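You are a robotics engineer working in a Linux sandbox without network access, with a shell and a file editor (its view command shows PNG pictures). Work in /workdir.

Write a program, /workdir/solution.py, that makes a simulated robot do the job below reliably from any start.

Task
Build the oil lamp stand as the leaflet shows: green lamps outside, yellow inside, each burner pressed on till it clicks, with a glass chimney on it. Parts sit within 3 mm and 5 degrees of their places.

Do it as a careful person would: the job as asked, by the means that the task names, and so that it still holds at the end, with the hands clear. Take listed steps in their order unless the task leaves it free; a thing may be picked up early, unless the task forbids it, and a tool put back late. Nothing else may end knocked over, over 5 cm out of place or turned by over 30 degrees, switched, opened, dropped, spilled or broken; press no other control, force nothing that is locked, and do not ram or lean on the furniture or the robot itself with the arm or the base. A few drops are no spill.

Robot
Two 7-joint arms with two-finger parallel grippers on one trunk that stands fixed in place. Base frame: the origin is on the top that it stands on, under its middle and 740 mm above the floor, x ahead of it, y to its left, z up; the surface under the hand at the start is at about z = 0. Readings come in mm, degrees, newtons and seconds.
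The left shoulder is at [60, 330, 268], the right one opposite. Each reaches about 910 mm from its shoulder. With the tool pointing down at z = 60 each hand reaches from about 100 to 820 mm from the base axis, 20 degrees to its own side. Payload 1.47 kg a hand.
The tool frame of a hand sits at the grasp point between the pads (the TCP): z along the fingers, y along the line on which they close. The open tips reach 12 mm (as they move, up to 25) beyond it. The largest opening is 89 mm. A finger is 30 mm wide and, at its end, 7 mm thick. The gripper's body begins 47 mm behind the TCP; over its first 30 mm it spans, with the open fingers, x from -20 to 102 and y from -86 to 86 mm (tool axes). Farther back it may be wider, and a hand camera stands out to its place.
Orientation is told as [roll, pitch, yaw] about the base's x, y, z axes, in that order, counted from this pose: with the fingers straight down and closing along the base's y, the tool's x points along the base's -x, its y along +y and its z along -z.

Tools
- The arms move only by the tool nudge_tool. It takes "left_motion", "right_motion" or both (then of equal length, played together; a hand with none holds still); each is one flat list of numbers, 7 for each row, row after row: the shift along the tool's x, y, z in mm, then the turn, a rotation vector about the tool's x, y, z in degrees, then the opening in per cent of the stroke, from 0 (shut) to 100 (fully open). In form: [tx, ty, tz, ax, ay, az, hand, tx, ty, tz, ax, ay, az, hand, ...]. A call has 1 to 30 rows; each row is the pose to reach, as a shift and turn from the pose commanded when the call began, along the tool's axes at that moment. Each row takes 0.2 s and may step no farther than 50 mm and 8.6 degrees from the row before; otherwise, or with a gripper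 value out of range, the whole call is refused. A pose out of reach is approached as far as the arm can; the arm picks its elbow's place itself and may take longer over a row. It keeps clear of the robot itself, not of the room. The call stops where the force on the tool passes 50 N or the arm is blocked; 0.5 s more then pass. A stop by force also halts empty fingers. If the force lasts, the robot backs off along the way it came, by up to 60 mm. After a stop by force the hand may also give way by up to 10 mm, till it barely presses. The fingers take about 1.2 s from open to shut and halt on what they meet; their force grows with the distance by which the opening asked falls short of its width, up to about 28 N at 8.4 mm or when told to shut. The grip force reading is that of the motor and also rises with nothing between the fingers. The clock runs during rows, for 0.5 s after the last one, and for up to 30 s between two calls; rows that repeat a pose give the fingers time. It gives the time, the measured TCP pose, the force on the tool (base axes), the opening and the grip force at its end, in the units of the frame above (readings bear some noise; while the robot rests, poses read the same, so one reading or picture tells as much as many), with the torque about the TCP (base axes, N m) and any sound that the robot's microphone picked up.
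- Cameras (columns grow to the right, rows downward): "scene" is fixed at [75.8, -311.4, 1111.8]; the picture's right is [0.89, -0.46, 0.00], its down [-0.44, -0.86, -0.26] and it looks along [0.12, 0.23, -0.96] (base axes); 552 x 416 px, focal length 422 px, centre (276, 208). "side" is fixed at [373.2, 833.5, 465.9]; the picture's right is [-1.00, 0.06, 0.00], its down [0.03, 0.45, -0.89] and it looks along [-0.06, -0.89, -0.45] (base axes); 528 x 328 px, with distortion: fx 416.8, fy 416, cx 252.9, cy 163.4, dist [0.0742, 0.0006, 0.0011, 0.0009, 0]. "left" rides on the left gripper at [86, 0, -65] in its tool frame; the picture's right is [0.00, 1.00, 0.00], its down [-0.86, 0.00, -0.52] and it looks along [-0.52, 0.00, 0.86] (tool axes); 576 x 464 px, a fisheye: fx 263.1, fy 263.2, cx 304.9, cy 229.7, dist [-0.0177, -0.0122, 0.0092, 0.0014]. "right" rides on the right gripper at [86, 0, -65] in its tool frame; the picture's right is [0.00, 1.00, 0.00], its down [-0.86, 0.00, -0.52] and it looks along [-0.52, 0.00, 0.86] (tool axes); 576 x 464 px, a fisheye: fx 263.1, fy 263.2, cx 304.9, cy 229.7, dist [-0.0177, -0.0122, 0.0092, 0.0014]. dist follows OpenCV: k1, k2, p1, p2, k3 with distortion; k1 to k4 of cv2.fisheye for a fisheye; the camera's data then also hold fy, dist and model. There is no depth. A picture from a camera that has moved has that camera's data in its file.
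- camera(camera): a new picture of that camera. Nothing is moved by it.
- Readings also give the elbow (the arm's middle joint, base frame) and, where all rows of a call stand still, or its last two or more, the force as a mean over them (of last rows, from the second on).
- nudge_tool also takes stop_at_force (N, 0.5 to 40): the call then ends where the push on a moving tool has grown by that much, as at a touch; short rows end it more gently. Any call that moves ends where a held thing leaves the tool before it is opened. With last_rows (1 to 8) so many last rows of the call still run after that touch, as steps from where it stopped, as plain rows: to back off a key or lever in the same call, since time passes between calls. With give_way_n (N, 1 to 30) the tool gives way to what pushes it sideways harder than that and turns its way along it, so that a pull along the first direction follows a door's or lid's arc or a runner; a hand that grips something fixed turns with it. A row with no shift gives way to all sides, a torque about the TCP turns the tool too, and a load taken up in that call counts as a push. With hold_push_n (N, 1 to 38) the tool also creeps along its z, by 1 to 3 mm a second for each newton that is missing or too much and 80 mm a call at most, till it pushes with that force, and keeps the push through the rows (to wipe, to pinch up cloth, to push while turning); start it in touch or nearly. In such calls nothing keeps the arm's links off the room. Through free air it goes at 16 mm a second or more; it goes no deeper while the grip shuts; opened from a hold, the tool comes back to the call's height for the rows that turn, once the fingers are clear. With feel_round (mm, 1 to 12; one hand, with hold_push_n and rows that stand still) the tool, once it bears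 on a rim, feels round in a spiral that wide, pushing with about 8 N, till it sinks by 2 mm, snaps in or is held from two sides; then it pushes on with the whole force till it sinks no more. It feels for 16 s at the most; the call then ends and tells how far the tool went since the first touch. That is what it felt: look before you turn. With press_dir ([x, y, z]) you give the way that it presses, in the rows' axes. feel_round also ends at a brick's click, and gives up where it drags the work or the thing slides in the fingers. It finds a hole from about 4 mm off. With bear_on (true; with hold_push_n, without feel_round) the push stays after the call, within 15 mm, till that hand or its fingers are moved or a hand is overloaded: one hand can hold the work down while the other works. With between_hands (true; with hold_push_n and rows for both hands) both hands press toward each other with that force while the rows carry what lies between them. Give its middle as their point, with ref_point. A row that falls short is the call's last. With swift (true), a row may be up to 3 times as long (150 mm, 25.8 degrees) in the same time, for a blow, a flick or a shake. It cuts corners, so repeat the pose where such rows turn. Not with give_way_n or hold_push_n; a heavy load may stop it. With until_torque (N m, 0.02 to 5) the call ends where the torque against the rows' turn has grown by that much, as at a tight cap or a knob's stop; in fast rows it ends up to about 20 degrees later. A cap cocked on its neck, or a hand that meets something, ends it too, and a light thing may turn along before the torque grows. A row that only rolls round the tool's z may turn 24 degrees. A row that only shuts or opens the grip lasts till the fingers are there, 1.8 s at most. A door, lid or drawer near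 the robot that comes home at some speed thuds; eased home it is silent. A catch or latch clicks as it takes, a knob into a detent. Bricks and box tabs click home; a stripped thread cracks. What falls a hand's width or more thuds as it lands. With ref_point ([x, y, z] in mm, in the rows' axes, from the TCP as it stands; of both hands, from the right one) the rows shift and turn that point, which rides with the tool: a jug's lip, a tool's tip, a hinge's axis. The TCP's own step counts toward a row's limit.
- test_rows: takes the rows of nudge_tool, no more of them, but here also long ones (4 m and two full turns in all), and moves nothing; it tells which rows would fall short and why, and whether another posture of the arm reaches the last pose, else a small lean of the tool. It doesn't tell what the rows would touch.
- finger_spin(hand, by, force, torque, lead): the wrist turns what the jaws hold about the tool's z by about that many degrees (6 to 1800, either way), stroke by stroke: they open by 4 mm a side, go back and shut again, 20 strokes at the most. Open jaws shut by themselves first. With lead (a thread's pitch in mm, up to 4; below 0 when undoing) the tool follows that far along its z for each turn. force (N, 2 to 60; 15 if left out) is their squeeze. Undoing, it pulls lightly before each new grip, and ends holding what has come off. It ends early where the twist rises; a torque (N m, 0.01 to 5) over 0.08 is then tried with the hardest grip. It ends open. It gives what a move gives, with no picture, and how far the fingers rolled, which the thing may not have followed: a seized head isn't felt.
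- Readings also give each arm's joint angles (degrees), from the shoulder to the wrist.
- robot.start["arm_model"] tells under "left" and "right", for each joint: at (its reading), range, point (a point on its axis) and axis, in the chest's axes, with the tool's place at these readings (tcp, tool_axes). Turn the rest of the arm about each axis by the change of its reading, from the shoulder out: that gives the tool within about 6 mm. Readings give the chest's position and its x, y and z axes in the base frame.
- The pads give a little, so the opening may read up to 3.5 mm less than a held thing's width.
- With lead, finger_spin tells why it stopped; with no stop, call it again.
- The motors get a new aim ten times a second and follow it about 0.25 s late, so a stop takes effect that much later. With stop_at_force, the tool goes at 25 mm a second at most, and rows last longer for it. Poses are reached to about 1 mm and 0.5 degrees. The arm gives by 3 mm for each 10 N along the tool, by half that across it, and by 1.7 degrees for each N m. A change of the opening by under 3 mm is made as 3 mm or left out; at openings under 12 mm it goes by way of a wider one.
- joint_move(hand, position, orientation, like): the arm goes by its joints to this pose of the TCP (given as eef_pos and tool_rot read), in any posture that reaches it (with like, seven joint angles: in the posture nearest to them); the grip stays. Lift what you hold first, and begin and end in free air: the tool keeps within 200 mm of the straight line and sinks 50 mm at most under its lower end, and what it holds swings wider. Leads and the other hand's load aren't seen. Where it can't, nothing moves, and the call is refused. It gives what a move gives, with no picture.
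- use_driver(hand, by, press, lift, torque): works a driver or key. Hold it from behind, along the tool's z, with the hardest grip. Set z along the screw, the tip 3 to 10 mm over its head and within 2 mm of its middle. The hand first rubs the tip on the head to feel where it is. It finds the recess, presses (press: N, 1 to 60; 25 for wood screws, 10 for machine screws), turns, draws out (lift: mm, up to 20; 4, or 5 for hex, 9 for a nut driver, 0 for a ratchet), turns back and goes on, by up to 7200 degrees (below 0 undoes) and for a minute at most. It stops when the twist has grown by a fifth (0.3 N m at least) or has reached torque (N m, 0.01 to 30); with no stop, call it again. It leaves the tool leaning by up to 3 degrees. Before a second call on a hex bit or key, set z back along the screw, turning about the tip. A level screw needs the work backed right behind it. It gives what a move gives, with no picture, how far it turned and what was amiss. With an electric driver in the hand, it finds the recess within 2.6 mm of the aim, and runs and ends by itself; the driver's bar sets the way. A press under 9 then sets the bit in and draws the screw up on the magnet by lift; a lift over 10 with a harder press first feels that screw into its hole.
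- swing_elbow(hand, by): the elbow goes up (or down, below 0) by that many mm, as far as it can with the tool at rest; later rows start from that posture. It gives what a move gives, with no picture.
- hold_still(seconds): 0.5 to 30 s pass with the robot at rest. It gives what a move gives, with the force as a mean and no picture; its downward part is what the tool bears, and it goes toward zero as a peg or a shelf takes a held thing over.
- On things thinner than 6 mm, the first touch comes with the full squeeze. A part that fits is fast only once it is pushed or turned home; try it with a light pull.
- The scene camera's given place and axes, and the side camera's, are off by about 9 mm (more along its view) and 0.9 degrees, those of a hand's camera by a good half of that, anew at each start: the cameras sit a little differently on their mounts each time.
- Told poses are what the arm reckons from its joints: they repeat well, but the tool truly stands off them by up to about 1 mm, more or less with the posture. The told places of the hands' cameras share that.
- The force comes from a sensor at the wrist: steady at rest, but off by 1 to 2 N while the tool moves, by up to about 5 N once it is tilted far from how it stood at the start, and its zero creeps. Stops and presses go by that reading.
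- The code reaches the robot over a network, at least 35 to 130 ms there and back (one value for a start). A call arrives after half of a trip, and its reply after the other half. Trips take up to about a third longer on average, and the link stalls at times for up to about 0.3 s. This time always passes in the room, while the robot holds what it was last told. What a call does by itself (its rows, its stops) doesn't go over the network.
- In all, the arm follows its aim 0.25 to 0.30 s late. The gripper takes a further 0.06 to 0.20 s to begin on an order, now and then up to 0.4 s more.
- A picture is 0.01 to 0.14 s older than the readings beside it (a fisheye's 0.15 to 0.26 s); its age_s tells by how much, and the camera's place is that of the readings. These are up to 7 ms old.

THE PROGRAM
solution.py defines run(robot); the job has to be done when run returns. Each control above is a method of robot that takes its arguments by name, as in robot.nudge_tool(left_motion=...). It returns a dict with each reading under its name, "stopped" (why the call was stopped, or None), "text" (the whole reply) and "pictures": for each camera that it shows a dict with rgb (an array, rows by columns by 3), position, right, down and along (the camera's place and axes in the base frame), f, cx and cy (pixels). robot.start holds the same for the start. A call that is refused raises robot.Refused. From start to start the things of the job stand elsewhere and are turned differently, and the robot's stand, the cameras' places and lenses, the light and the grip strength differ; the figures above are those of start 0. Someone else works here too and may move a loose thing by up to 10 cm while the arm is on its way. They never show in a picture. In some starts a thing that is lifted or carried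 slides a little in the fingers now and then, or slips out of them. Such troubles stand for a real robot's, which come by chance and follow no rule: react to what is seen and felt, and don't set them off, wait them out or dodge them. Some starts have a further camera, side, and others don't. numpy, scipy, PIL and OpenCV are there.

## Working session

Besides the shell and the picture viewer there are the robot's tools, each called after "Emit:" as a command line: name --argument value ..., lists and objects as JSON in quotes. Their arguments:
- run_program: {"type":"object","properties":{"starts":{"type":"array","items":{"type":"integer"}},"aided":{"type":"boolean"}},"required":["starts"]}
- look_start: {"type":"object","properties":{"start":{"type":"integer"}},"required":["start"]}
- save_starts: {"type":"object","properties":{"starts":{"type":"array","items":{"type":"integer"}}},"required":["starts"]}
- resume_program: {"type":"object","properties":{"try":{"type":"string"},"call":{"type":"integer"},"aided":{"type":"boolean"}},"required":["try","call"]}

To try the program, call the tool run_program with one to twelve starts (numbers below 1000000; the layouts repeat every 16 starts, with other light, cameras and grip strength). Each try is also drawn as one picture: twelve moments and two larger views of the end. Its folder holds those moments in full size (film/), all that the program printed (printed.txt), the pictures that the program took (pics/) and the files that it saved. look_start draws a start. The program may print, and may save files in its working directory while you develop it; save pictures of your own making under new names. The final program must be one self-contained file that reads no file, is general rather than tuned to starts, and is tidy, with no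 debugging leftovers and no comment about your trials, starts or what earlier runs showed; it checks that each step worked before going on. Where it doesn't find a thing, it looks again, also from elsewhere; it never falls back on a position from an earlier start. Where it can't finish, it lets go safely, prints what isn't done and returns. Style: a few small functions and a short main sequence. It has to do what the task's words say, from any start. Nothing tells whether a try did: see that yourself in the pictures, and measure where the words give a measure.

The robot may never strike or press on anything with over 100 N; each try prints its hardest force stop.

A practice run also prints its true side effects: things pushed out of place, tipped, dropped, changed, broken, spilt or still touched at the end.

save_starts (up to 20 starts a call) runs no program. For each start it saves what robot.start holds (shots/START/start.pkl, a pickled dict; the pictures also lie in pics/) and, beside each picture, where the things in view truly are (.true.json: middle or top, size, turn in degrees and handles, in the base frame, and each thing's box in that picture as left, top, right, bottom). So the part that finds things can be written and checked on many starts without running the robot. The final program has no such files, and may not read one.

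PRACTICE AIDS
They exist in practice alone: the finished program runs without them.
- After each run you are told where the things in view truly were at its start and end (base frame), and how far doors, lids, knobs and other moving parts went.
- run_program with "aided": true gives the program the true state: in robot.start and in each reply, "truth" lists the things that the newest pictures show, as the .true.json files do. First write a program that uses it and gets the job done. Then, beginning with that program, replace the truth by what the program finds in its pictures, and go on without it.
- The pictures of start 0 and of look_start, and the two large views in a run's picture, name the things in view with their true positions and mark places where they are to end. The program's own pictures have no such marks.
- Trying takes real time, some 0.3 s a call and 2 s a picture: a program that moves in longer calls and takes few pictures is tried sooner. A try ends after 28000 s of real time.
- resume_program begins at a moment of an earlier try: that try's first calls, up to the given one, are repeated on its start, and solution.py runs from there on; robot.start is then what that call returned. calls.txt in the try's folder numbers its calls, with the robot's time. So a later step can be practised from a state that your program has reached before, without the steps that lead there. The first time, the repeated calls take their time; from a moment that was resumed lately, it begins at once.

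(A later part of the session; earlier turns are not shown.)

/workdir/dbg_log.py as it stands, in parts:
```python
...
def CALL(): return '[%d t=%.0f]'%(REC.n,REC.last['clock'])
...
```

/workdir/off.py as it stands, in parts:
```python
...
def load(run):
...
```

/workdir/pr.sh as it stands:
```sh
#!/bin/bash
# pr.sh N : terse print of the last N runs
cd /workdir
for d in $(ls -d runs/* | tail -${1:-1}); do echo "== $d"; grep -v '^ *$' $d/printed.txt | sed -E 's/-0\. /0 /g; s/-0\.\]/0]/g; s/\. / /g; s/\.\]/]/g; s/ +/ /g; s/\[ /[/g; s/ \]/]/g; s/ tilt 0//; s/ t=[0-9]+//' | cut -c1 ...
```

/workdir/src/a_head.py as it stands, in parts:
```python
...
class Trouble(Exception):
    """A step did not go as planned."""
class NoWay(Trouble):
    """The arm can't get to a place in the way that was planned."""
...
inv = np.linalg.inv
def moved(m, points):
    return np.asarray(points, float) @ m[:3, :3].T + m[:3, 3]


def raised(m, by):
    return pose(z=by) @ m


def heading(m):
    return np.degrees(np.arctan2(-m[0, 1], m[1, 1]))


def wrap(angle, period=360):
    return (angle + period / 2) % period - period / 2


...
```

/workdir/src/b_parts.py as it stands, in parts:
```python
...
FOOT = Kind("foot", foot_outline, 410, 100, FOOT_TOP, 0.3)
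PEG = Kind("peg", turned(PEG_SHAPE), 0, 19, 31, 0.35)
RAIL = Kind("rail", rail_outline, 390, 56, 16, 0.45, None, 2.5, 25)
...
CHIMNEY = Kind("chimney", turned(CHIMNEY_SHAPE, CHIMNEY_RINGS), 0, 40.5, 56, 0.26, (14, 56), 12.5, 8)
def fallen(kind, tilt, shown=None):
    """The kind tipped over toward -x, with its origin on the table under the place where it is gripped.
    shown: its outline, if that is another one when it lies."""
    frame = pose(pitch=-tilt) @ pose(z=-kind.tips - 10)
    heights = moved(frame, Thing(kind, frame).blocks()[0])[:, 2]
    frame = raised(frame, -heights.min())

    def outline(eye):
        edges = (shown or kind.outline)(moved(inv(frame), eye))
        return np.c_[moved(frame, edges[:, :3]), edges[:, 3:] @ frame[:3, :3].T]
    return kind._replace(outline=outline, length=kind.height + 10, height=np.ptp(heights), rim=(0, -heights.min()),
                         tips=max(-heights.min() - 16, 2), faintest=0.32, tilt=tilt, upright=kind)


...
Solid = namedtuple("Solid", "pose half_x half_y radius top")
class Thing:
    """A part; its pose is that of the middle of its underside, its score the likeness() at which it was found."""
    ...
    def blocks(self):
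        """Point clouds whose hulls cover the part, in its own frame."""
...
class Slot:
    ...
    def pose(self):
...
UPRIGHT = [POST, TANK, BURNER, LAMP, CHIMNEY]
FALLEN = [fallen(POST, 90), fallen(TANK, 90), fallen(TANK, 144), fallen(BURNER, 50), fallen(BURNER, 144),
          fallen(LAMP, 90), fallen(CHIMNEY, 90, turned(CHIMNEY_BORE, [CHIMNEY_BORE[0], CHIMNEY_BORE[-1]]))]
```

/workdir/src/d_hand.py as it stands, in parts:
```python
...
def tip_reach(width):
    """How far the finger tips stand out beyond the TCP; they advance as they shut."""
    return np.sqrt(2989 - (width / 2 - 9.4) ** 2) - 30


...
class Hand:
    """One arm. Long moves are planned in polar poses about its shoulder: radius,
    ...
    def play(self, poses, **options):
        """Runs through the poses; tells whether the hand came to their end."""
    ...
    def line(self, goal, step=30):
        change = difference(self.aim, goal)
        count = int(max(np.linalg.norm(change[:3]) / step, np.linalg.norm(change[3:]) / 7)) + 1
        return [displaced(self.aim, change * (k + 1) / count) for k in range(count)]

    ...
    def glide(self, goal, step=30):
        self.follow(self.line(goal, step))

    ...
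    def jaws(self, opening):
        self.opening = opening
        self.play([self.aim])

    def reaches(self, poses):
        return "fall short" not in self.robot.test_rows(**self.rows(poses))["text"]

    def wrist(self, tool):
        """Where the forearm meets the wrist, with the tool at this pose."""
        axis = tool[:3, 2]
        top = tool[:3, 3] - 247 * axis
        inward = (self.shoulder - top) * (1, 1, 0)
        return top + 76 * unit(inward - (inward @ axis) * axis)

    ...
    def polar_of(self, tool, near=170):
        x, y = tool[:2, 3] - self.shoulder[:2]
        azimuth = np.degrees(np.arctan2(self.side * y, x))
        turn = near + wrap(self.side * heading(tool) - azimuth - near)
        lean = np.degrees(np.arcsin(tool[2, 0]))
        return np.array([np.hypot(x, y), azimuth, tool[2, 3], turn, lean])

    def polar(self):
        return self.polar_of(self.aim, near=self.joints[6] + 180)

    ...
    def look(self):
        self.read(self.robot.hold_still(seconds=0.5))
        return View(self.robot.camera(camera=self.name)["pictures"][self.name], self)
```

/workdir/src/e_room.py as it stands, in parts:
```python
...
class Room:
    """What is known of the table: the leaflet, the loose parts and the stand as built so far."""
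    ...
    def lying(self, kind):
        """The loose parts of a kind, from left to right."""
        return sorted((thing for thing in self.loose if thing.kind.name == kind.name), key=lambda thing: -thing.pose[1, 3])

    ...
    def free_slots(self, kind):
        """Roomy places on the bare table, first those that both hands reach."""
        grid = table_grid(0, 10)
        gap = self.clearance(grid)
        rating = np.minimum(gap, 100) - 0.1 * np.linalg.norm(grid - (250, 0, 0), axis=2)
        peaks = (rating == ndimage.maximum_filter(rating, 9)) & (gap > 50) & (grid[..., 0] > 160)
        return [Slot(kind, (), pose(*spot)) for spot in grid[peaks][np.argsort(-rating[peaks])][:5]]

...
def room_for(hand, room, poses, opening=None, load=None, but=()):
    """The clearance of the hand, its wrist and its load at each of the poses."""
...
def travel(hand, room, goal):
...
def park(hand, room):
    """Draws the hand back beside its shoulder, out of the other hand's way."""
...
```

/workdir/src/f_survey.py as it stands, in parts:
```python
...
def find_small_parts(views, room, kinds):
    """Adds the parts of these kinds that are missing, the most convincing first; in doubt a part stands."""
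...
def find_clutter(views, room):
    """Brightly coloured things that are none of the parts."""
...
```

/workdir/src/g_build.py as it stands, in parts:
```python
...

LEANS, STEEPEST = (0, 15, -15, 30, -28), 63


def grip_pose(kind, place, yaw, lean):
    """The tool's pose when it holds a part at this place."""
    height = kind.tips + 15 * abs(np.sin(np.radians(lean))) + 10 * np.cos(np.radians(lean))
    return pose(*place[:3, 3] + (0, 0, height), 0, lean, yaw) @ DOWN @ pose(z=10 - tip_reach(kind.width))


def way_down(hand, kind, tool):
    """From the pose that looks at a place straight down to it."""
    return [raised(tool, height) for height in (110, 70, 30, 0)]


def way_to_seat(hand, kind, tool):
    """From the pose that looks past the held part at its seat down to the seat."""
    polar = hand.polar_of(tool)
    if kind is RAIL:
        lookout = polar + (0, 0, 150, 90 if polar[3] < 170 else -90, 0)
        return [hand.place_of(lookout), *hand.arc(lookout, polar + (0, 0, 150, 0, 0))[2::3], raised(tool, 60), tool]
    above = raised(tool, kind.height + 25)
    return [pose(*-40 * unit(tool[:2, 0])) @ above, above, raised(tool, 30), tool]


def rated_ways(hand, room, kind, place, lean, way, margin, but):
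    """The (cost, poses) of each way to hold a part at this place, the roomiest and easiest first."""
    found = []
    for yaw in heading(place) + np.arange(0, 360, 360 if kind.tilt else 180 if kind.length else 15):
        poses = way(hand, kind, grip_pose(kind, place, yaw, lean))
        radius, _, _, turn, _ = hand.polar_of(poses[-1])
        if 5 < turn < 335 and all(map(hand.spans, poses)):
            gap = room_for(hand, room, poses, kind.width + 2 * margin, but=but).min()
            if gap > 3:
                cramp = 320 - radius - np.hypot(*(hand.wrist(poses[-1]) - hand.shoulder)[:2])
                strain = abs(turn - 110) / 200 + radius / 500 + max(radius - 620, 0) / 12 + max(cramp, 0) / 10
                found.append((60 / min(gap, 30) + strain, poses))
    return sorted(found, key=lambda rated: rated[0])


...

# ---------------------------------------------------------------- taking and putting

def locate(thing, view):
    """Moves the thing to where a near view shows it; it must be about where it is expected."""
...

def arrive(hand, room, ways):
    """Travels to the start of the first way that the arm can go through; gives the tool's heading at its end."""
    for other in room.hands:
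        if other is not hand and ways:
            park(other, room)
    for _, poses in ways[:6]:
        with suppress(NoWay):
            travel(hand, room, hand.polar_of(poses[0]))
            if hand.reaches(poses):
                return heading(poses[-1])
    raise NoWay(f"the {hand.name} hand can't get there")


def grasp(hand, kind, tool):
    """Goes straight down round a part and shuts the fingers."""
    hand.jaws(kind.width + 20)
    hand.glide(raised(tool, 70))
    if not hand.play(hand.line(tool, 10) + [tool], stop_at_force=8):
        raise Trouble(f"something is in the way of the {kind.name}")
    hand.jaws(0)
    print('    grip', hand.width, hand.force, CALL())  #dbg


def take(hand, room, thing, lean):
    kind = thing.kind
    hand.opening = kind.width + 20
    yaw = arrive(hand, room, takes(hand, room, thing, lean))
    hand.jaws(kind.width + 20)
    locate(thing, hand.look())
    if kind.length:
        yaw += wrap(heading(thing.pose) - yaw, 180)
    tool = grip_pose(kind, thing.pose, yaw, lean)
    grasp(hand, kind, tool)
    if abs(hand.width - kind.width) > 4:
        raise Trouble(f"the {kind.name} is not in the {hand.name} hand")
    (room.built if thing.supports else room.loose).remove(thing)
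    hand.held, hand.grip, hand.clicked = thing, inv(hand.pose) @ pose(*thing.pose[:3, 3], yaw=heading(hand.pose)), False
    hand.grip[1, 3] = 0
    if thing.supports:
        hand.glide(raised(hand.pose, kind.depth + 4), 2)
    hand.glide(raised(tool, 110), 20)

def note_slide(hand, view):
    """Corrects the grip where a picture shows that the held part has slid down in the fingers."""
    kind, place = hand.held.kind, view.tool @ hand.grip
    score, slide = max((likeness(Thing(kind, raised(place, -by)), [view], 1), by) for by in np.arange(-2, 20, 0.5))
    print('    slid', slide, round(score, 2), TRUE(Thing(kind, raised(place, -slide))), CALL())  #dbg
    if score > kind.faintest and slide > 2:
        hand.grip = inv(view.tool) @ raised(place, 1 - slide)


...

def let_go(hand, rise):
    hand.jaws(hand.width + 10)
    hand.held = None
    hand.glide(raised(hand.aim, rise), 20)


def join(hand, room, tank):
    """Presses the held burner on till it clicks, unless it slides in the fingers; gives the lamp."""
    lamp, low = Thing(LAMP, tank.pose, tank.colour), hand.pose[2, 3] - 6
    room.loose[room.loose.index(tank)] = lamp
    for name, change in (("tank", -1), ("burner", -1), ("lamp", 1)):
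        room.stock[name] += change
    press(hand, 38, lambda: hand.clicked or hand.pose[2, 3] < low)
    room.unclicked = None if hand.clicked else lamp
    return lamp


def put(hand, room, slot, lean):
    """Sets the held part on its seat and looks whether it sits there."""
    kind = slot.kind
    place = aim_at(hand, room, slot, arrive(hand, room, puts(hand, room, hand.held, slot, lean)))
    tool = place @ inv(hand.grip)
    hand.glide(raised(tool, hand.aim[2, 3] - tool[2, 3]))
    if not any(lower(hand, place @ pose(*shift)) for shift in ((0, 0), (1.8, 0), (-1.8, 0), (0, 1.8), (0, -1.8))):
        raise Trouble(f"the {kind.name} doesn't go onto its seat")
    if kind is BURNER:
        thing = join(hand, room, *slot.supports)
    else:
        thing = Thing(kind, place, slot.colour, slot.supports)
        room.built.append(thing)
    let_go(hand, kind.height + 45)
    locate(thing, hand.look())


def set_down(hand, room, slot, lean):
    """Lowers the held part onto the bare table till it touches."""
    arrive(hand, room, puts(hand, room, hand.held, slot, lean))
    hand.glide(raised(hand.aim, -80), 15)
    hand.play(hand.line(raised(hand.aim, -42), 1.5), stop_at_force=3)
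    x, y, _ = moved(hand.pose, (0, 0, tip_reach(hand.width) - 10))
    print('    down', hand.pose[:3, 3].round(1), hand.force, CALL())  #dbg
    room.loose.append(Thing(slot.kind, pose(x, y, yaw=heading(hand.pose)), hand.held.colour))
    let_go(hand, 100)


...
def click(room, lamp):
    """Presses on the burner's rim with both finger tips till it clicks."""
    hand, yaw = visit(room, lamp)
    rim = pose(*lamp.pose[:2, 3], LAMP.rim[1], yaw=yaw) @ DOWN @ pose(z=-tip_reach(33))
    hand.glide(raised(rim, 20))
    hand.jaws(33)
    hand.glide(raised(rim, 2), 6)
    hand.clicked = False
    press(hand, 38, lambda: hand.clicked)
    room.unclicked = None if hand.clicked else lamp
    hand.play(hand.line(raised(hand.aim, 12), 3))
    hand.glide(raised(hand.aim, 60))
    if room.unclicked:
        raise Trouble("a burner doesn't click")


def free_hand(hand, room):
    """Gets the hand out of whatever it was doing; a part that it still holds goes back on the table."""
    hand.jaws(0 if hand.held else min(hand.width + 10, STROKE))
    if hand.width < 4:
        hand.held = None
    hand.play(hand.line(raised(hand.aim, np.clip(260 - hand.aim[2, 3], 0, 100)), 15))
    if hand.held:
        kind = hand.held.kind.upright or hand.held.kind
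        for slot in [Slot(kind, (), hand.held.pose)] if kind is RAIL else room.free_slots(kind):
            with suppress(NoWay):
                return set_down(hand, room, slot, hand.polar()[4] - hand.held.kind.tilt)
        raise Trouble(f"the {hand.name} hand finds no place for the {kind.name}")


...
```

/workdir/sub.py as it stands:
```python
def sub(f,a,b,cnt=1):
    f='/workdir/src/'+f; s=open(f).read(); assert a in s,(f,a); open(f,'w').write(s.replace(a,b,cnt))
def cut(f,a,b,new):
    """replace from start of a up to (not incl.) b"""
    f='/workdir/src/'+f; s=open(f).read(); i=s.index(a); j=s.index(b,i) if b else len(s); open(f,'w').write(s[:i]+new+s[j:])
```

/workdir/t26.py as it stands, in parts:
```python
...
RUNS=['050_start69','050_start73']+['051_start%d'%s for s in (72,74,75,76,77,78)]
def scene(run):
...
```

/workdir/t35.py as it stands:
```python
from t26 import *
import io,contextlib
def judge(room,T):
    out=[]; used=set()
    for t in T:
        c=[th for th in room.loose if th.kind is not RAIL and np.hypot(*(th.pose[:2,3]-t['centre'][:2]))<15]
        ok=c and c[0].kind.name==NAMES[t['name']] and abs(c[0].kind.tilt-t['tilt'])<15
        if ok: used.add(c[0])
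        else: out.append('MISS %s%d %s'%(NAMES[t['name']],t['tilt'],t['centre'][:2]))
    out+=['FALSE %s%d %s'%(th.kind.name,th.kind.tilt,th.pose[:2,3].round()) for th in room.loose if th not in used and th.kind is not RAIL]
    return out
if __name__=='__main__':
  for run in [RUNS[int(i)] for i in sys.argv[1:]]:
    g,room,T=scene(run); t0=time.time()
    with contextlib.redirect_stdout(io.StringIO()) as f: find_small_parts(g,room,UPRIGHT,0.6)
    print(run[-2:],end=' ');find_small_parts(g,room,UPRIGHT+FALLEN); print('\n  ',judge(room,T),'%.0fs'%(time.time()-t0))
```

Emit:
resume_program --try "051_start78" --call 310 --aided true

```text
start 78: the program ran to its end; ended at 697 s after 174 calls; force stops 0; side effects: none; picture: runs/057_start78/film.png
truly, at the start (base frame, mm): stand foot middle [406.0, -84.0, 30.0], turned -88.0 degrees; bamboo post middle [510.0, 0.0, 44.0], turned 156.0 degrees; bamboo post middle [528.0, -149.0, 44.0], turned 13.0 degrees; bamboo rail middle [284.0, 2.0, 8.0], turned -87.0 degrees; lamp tank middle [137.0, -81.0, 29.0], turned 4.0 degrees; lamp chimney middle [374.0, -580.0, 28.0], turned 52.0 degrees; lamp tank middle [141.0, 75.0, 29.0], turned 4.0 degrees; lamp chimney middle [234.0, 447.0, 28.0], turned 158.0 degrees; lamp tank middle [446.0, -429.0, 29.0], turned 77.0 degrees; lamp chimney middle [442.0, 428.0, 28.0], turned -8.0 degrees; lamp tank middle [477.0, 216.0, 29.0], turned -60.0 degrees; lamp chimney middle [223.0, -320.0, 28.0], turned -59.0 degrees; wick burner middle [179.0, -10.0, 17.0], turned 91.0 degrees; wick burner middle [530.0, -70.0, 17.0], turned 150.0 degrees; wick burner middle [123.0, 166.0, 17.0], turned 177.0 degrees; wick burner middle [534.0, -295.0, 17.0],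 turned -66.0 degrees
truly, at the end (base frame, mm): stand foot middle [406.0, -84.0, 30.0], turned -88.0 degrees; bamboo post middle [498.0, 304.0, 44.0], turned 122.0 degrees; bamboo post middle [528.0, -149.0, 44.0], turned 13.0 degrees; bamboo rail middle [284.0, 2.0, 8.0], turned -87.0 degrees; lamp tank middle [137.0, -81.0, 29.0], turned 4.0 degrees; lamp chimney middle [212.0, -439.0, 28.0], turned -168.0 degrees; lamp tank middle [141.0, 75.0, 29.0], turned 4.0 degrees; lamp chimney middle [240.0, 372.0, 20.0], turned 116.0 degrees; lamp tank middle [446.0, -429.0, 29.0], turned 77.0 degrees; lamp chimney middle [442.0, 428.0, 28.0], turned -8.0 degrees; lamp tank middle [400.0, 218.0, 29.0], turned 147.0 degrees; lamp chimney middle [223.0, -320.0, 28.0], turned -59.0 degrees; wick burner middle [179.0, -10.0, 17.0], turned 91.0 degrees; wick burner middle [532.0, -12.0, 17.0], turned 151.0 degrees; wick burner middle [123.0, 166.0, 17.0], turned 177.0 degrees; wick burner middle [640.0, 268.0, 17.0], turned 67.0 degrees
```

```bash
cd /workdir && ./pr.sh 4 400 | grep -E '==|STOOD|CANNOT|TROUBLE|END|grip 3[0-5]|reach|short|thud|stopped|Error|(90|144|50) -?[0-9]+ -?[0-9]+ 0\.' | cut -c1-300
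```

```text
== runs/054_start73
tay 396 361 0.77, tag 207 26 0.74, tay 185 -342 0.71, bu 355 221 0.63, bu 144 434 178 0.63, bu 84 -172 0.58, po 507 -460 0.58, tag144 219 -156 0.56, ch 90 228 -108 0.55, po 90 257 344 0.55, ch 238 204 0.45, ch 538 -229 0.37, ch 90 545 -415 0.37, cl [731 -472] 51[81]
CANNOT burner 144
CANNOT tank 144
TROUBLE chimney 90 the left hand can't get there
 grip 34.5 [0.4 -0.1 0.4] [95]
STOOD post 90 [520 330] [([520.0, 331.0, 44.0], 0)]
TROUBLE chimney 90 the left hand can't get there
CANNOT burner 144
CANNOT tank 144
TROUBLE chimney 90 the left hand can't get there
TROUBLE chimney 90 the left hand can't get there
CANNOT burner 144
CANNOT tank 144
TROUBLE chimney 90 the left hand can't get there
TROUBLE chimney 90 the left hand can't get there
END ta218,-155,29/144 ch543,-410,20/90 ch232,-102,20/90 bu435,179,14/144 bu583,-500,-726/144
== runs/055_start69
tay 371 479 0.82, tag 484 429 0.78, tay 161 -295 0.72, bu 319 -98 0.67, bu 474 279 0.66, po 511 -160 0.63, bu 502 -248 0.63, ch 90 213 -297 0.57, bu 212 -246 0.57, ch 525 -42 0.54, tag90 260 -231 0.54, po 90 219 -157 0.53, ch 407 -375 0.50, ch 313 265 0.48, cl [732 -472] 56cl [750 -544] 31[81]
TROUBLE chimney 90 the left hand can't get there
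CANNOT tank 90
 grip 33.5 [0.1 -0.6 -0.1] [97]
STOOD post 90 [211 329] [([211.0, 338.0, 44.0], 0)]
END ta261,-228,24/90 ch220,-296,20/90
== runs/056_start76
tay 363 -104 0.81, tay 432 369 0.78, tag 283 224 0.72, tag 223 -512 0.70, bu 166 -108 0.65, bu 565 -367 0.61, po 184 -243 0.59, bu 144 424 484 0.55, ch 279 435 0.53, po 90 386 79 0.51, bu 50 306 -45 0.47, ch 405 432 0.47, ch 547 -506 0.41, ch 206 -370 0.40, cl [736 -472] 56cl [756 -544] 32[81]
STOOD burner 144 [410 230] [([430.0, 238.0, 17.0], 0)]
 grip 33.7 [-1.2 0.5 0.6] [110]
 [115] left hand would fall short: row 4 (row 4: the arm would meet the robot's body; short by 24.0 mm and 0.0 degrees; no clear posture reaches the last pose from here; it does with the tool turned by [-12.
STOOD post 90 [210 330] [([209.0, 330.0, 44.0], 0)]
CANNOT burner 50
CANNOT burner 50
END bu307,-45,23/41
== runs/057_start78
tay 141 75 0.80, tay 447 -430 0.79, tag 138 -81 0.72, bu 180 -10 0.67, bu 533 -12 0.63, po 529 -149 0.62, bu 124 166 0.61, bu 640 269 0.55, ch 442 428 0.51, po 90 379 250 0.50, tag90 197 333 0.42, ch 90 341 -427 0.42, ch 90 234 370 0.41, ch 223 -320 0.38, cl [733 -485] 39cl [722 -447] 20[81]
 grip 33.7 [0.1 -0.7 0.3] [92]
STOOD post 90 [490 291] [([498.0, 304.0, 44.0], 0)]
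STOOD tank 90 [400 219] [([400.0, 218.0, 29.0], 0)]
 grip 34.7 [0.5 -0.1 0.4] [134]
STOOD chimney 90 [210 -440] [([212.0, -439.0, 28.0], 0)]
 [167] nudge_tool ['left hand out of reach, approached as far as the arm can: row 3 (row 3: joint 2, 4 at its end (1 is at the shoulder); short by 11.0 mm and 0.0 degrees)']
TROUBLE chimney 90 something is in the way of the chimney
END ch240,372,20/90
```

```bash
cd /workdir && python3 - <<'E'
from sub import *
cut('g_build.py','LEANS, STEEPEST','def grip_pose','''# lean, end_lean: of the hand when it takes a part and when it sets it down; twist: its heading on a fallen part.
Grip = namedtuple("Grip", "lean end_lean twist")
LEANS, STEEPEST = (0, 15, -15, 30, -28), 63


def grips(kind):
    """The ways to hold a part, in groups, the better ones first. A fallen part is turned
    upright as far as the hand can lean; failing that, it is just laid where there is more room."""
    if not kind.tilt:
        return [[Grip(lean, lean, 0) for lean in leans] for leans in (LEANS[:3], LEANS[3:4 if kind is RAIL else 5])]
    righting = [[Grip(lean, min(lean + kind.tilt, STEEPEST), 0)] for lean in (-28, -15, 0)]
    return righting + [[Grip(lean, lean, twist) for lean in LEANS for twist in range(0, 360, 90 if kind.length < 70 else 180)]]


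def width_for(kind, grip):
    return kind.length if grip.twist % 180 else kind.width


''')
cut('g_build.py','def way_down','def way_to_seat','''def way_down(hand, kind, tool):
    """From the pose that looks at a place straight down to it."""
    return [raised(tool, height) for height in (110, 70, 30, 0)]


''')
cut('g_build.py','def rated_ways','# ---------------------------------------------------------------- taking','''def rated_ways(hand, room, ways, opening, but):
    """The (cost, poses) of the ways that are clear and within reach, the roomiest and easiest first."""
    found = []
    for poses in ways:
        radius, _, _, turn, _ = hand.polar_of(poses[-1])
        if 5 < turn < 335 and all(map(hand.spans, poses)):
            gap = room_for(hand, room, poses, opening, but=but).min()
            if gap > 3:
                cramp = 320 - radius - np.hypot(*(hand.wrist(poses[-1]) - hand.shoulder)[:2])
                strain = abs(turn - 110) / 200 + radius / 500 + max(radius - 620, 0) / 12 + max(cramp, 0) / 10
                found.append((60 / min(gap, 30) + strain, poses))
    return sorted(found, key=lambda rated: rated[0])


def headings(kind, place):
    return heading(place) + np.arange(0, 360, 360 if kind.tilt else 180 if kind.length else 15)


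def takes(hand, room, thing, grip):
    kind = thing.kind
    tools = [grip_pose(kind, thing.pose, yaw + grip.twist, grip.lean) for yaw in headings(kind, thing.pose)]
    ways = [way_down(hand, kind, tool) for tool in tools]
    return rated_ways(hand, room, ways, width_for(kind, grip) + 20, [thing, *thing.supports])


def puts(hand, room, thing, slot, grip):
    kind, place, way = slot.kind, slot.pose(), way_to_seat if slot.supports else way_down
    ways = [way(hand, kind, grip_pose(kind, place, yaw, grip.end_lean)) for yaw in headings(kind, place)]
    return rated_ways(hand, room, ways, width_for(thing.kind, grip) + 10, [thing, *slot.supports])


def plans(room, thing, slots):
    """The (hand, grip, slot) with which the thing can be both taken and put down, the easiest first."""
    for group, slot in itertools.product(grips(thing.kind), slots):
        found = []
        for grip, hand in itertools.product(group, room.hands):
            take = takes(hand, room, thing, grip)
            put = take and puts(hand, room, thing, slot, grip)
            if put:
                found.append((abs(grip.lean) / 3 + take[0][0] + put[0][0], (hand, grip, slot)))
        yield from (plan for _, plan in sorted(found, key=lambda rated: rated[0]))


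''')
cut('g_build.py','def arrive','def note_slide','''def arrive(hand, room, ways):
    """Travels to the start of the first way that the arm can go through; gives the tool's heading at its end."""
    for other in room.hands:
        if other is not hand and ways:
            park(other, room)
    for _, poses in ways[:6]:
        with suppress(NoWay):
            travel(hand, room, hand.polar_of(poses[0]))
            if hand.reaches(poses):
                return heading(poses[-1])
    raise NoWay(f"the {hand.name} hand can't get there")


def grasp(hand, tool, width):
    """Goes straight down round a part and shuts the fingers."""
    hand.jaws(width + 20)
    hand.glide(raised(tool, 70))
    if not hand.play(hand.line(tool, 10) + [tool], stop_at_force=8):
        raise (Trouble if hand.stopped else NoWay)(f"the {hand.name} hand doesn't get down to a part")
    hand.jaws(0)
    print('    grip', hand.width, hand.force, CALL())  #dbg


def let_go(hand, rise):
    hand.jaws(hand.width + 10)
    hand.held = None
    hand.glide(raised(hand.aim, rise), 20)


def feel_ends(hand, chimney, tool):
    """A lying chimney looks the same from both ends; the fingers tell its bottom, which is 4 mm wider."""
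    grasp(hand, pose(*31 * chimney.pose[:3, 0]) @ tool, chimney.kind.width)
    narrow = hand.width < 32.7
    let_go(hand, 70)
    if narrow:
        chimney.pose = chimney.pose @ pose(-11, yaw=180)
        raise NoWay("the chimney lies the other way round")


def take(hand, room, thing, grip):
    kind, width = thing.kind, width_for(thing.kind, grip)
    hand.opening = width + 20
    yaw = arrive(hand, room, takes(hand, room, thing, grip))
    hand.jaws(width + 20)
    locate(thing, hand.look())
    if kind.length:
        yaw += wrap(heading(thing.pose) - yaw, 90)
    tool = grip_pose(kind, thing.pose, yaw, grip.lean)
    if kind.upright is CHIMNEY and grip.end_lean > grip.lean:
        feel_ends(hand, thing, tool)
    grasp(hand, tool, width)
    if abs(hand.width - width) > (15 if kind.tilt else 4):
        raise Trouble(f"the {kind.name} is not in the {hand.name} hand")
    (room.built if thing.supports else room.loose).remove(thing)
    hand.held, hand.grip, hand.clicked = thing, inv(hand.pose) @ pose(*thing.pose[:3, 3], yaw=heading(hand.pose)), False
    hand.grip[1, 3] = 0
    if thing.supports:
        hand.glide(raised(hand.pose, kind.depth + 4), 2)
    hand.glide(raised(tool, 110), 20)


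''')
cut('g_build.py','def let_go(hand, rise):\n    hand.jaws(hand.width + 10)\n    hand.held = None\n    hand.glide(raised(hand.aim, rise), 20)\n\n\ndef join','def join','')
sub('g_build.py','def put(hand, room, slot, lean)','def put(hand, room, slot, grip)')
sub('g_build.py','hand.held, slot, lean)))','hand.held, slot, grip)))')
cut('g_build.py','def set_down','    rim = pose','''def set_down(hand, room, slot, grip):
    """Lowers the held part onto the bare table till it touches. If it doesn't stand then, it has to be found anew."""
    thing = hand.held
    arrive(hand, room, puts(hand, room, thing, slot, grip))
    hand.glide(raised(hand.aim, -75), 15)
    hand.play(hand.line(raised(hand.aim, -60), 2), stop_at_force=3)
    x, y, _ = moved(hand.pose, (0, 0, tip_reach(hand.width) - 10))
    print('    down', hand.pose[:3, 3].round(1), hand.force, CALL())  #dbg
    if thing.kind.tilt + grip.lean - grip.end_lean < 30:
        room.loose.append(Thing(slot.kind, pose(x, y, yaw=heading(hand.pose)), thing.colour))
    let_go(hand, 100)


def carry(room, things, slots):
    """Brings the first of the things that can be handled to one of the slots; tells whether there was one."""
    for thing in things:
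        for hand, grip, slot in plans(room, thing, slots):
            print(thing.kind.name, thing.kind.tilt or '', thing.pose[:2, 3].round(), '->', slot.pose()[:3, 3].round(), CALL(), 'plans', hand.name[0] + '/'.join(map(str, grip if thing.kind.tilt else grip[:1])))  #dbg
            with suppress(NoWay):
                take(hand, room, thing, grip)
            if hand.held:
                (put if slot.supports else set_down)(hand, room, slot, grip)
                return True
    return False


def fill(room, slot):
    """Brings a fitting part to the slot; one that lies or stands badly is first stood on a free spot."""
    def parts(most_tilt):
        return [thing for thing in room.lying(slot.kind) if thing.colour == slot.colour and thing.kind.tilt <= most_tilt]

    if not (carry(room, parts(0), [slot])
            or carry(room, parts(180), room.free_slots(slot.kind)) and carry(room, parts(0), [slot])):
        raise Trouble(f"no {slot.kind.name} stands ready for its place")


def click(room, lamp):
    """Presses on the burner's rim with both finger tips till it clicks."""
    ways = {hand: takes(hand, room, lamp, Grip(0, 0, 0)) for hand in room.hands}
    hand = min(ways, key=lambda hand: ways[hand][0][0] if ways[hand] else np.inf)
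    yaw = arrive(hand, room, ways[hand])
    locate(lamp, hand.look())
''')
sub('g_build.py','''                return set_down(hand, room, slot, hand.polar()[4] - hand.held.kind.tilt)''','''                return set_down(hand, room, slot, Grip(lean, lean, 0))''')
sub('g_build.py','''        kind = hand.held.kind.upright or hand.held.kind
''','''        kind, lean = hand.held.kind.upright or hand.held.kind, hand.polar()[4]
''')
sub('b_parts.py','length=kind.height + 10, height=np.ptp(heights), rim=(0, -heights.min()),','length=2 * abs(xs).max(), height=np.ptp(heights), rim=(0, -heights.min()),')
sub('b_parts.py','heights = moved(frame, Thing(kind, frame).blocks()[0])[:, 2]','xs, _, heights = moved(frame, Thing(kind, frame).blocks()[0]).T')
E
grep -n 'def let_go' src/g_build.py
cat > t36.py <<'E'
from t35 import *
print([(k.name,k.tilt,round(k.length),round(k.height),round(k.tips)) for k in FALLEN])
C={}
try: C=pickle.load(open('v/fallen.pkl','rb'))
except Exception: pass
for run in RUNS:
    if run not in C:
        g,room,T=scene(run)
        with contextlib.redirect_stdout(io.StringIO()): find_small_parts(g,room,UPRIGHT+FALLEN); find_clutter(g,room)
        C[run]=room.leaflet,[((t.kind.name,t.kind.tilt),t.pose) for t in room.loose],[((t.kind.name,0),t.pose) for t in room.built],[tuple(c) for c in room.clutter]
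        pickle.dump(C,open('v/fallen.pkl','wb'))
K={(k.name,k.tilt):k for k in UPRIGHT+FALLEN+[FOOT,PEG,RAIL]}
def room_of(run):
    L=pickle.load(open(f'runs/{run}/log.pkl','rb')); r=Rb(); r.start=L[0][2]
    lf,lo,bu,cl=C[run]; room=Room([Hand(r,n) for n in('left','right')],lf)
    room.loose=[Thing(K[k],p) for k,p in lo]; room.built=[Thing(K[k],p) for k,p in bu]; room.clutter=[Solid(*c) for c in cl]; return room
if __name__=='__main__':
  for run in RUNS:
    room=room_of(run); out=[]
    for t in room.loose:
        if t.kind.tilt:
            p=next(plans(room,t,room.free_slots(t.kind.upright)),None)
            out.append('%s%d(%d,%d):%s'%(t.kind.name[:2],t.kind.tilt,*t.pose[:2,3],p and p[0].name[0]+str(tuple(p[1])).replace(' ','')))
    print(run[-2:],*out)
E
time python3 t36.py
```

```text
120:def let_go(hand, rise):
[('post', 90, 98, 34, 2), ('tank', 90, 62, 48, 8), ('tank', 144, 65, 63, 12), ('burner', 50, 44, 41, 6), ('burner', 144, 44, 38, 2), ('lamp', 90, 107, 48, 8), ('chimney', 90, 67, 40, 4)]
69 ch90(213,-297):None ta90(259,-230):None po90(219,-156):l(-15,63,0)
73 bu144(433,177):None ta144(218,-155):r(0,0,90) po90(257,343):l(-28,62,0) ch90(228,-107):None ch90(539,-405):r(0,0,90)
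72 ta90(583,373):l(-28,62,0) bu144(539,44):r(0,0,180) ch90(448,-301):r(-15,63,0) ch90(186,-499):r(-28,62,0) po90(243,-371):r(-28,62,0)
74 ch90(597,-206):r(-28,62,0) ch90(152,-456):r(-28,62,0)
75 ta90(385,-233):r(-28,62,0) bu144(515,-398):r(-28,63,0) po90(462,-87):r(-28,62,0)
76 bu144(424,483):l(-28,63,0) po90(385,78):l(-28,62,0) bu50(306,-44):None
77 ch90(693,-212):None ch90(434,277):l(-28,62,0)
78 po90(378,249):l(-15,63,0) ch90(340,-427):r(-28,62,0) ta90(196,333):l(-28,62,0) ch90(234,369):None
real	8m9.346s
user	8m15.639s
sys	0m2.369s
```

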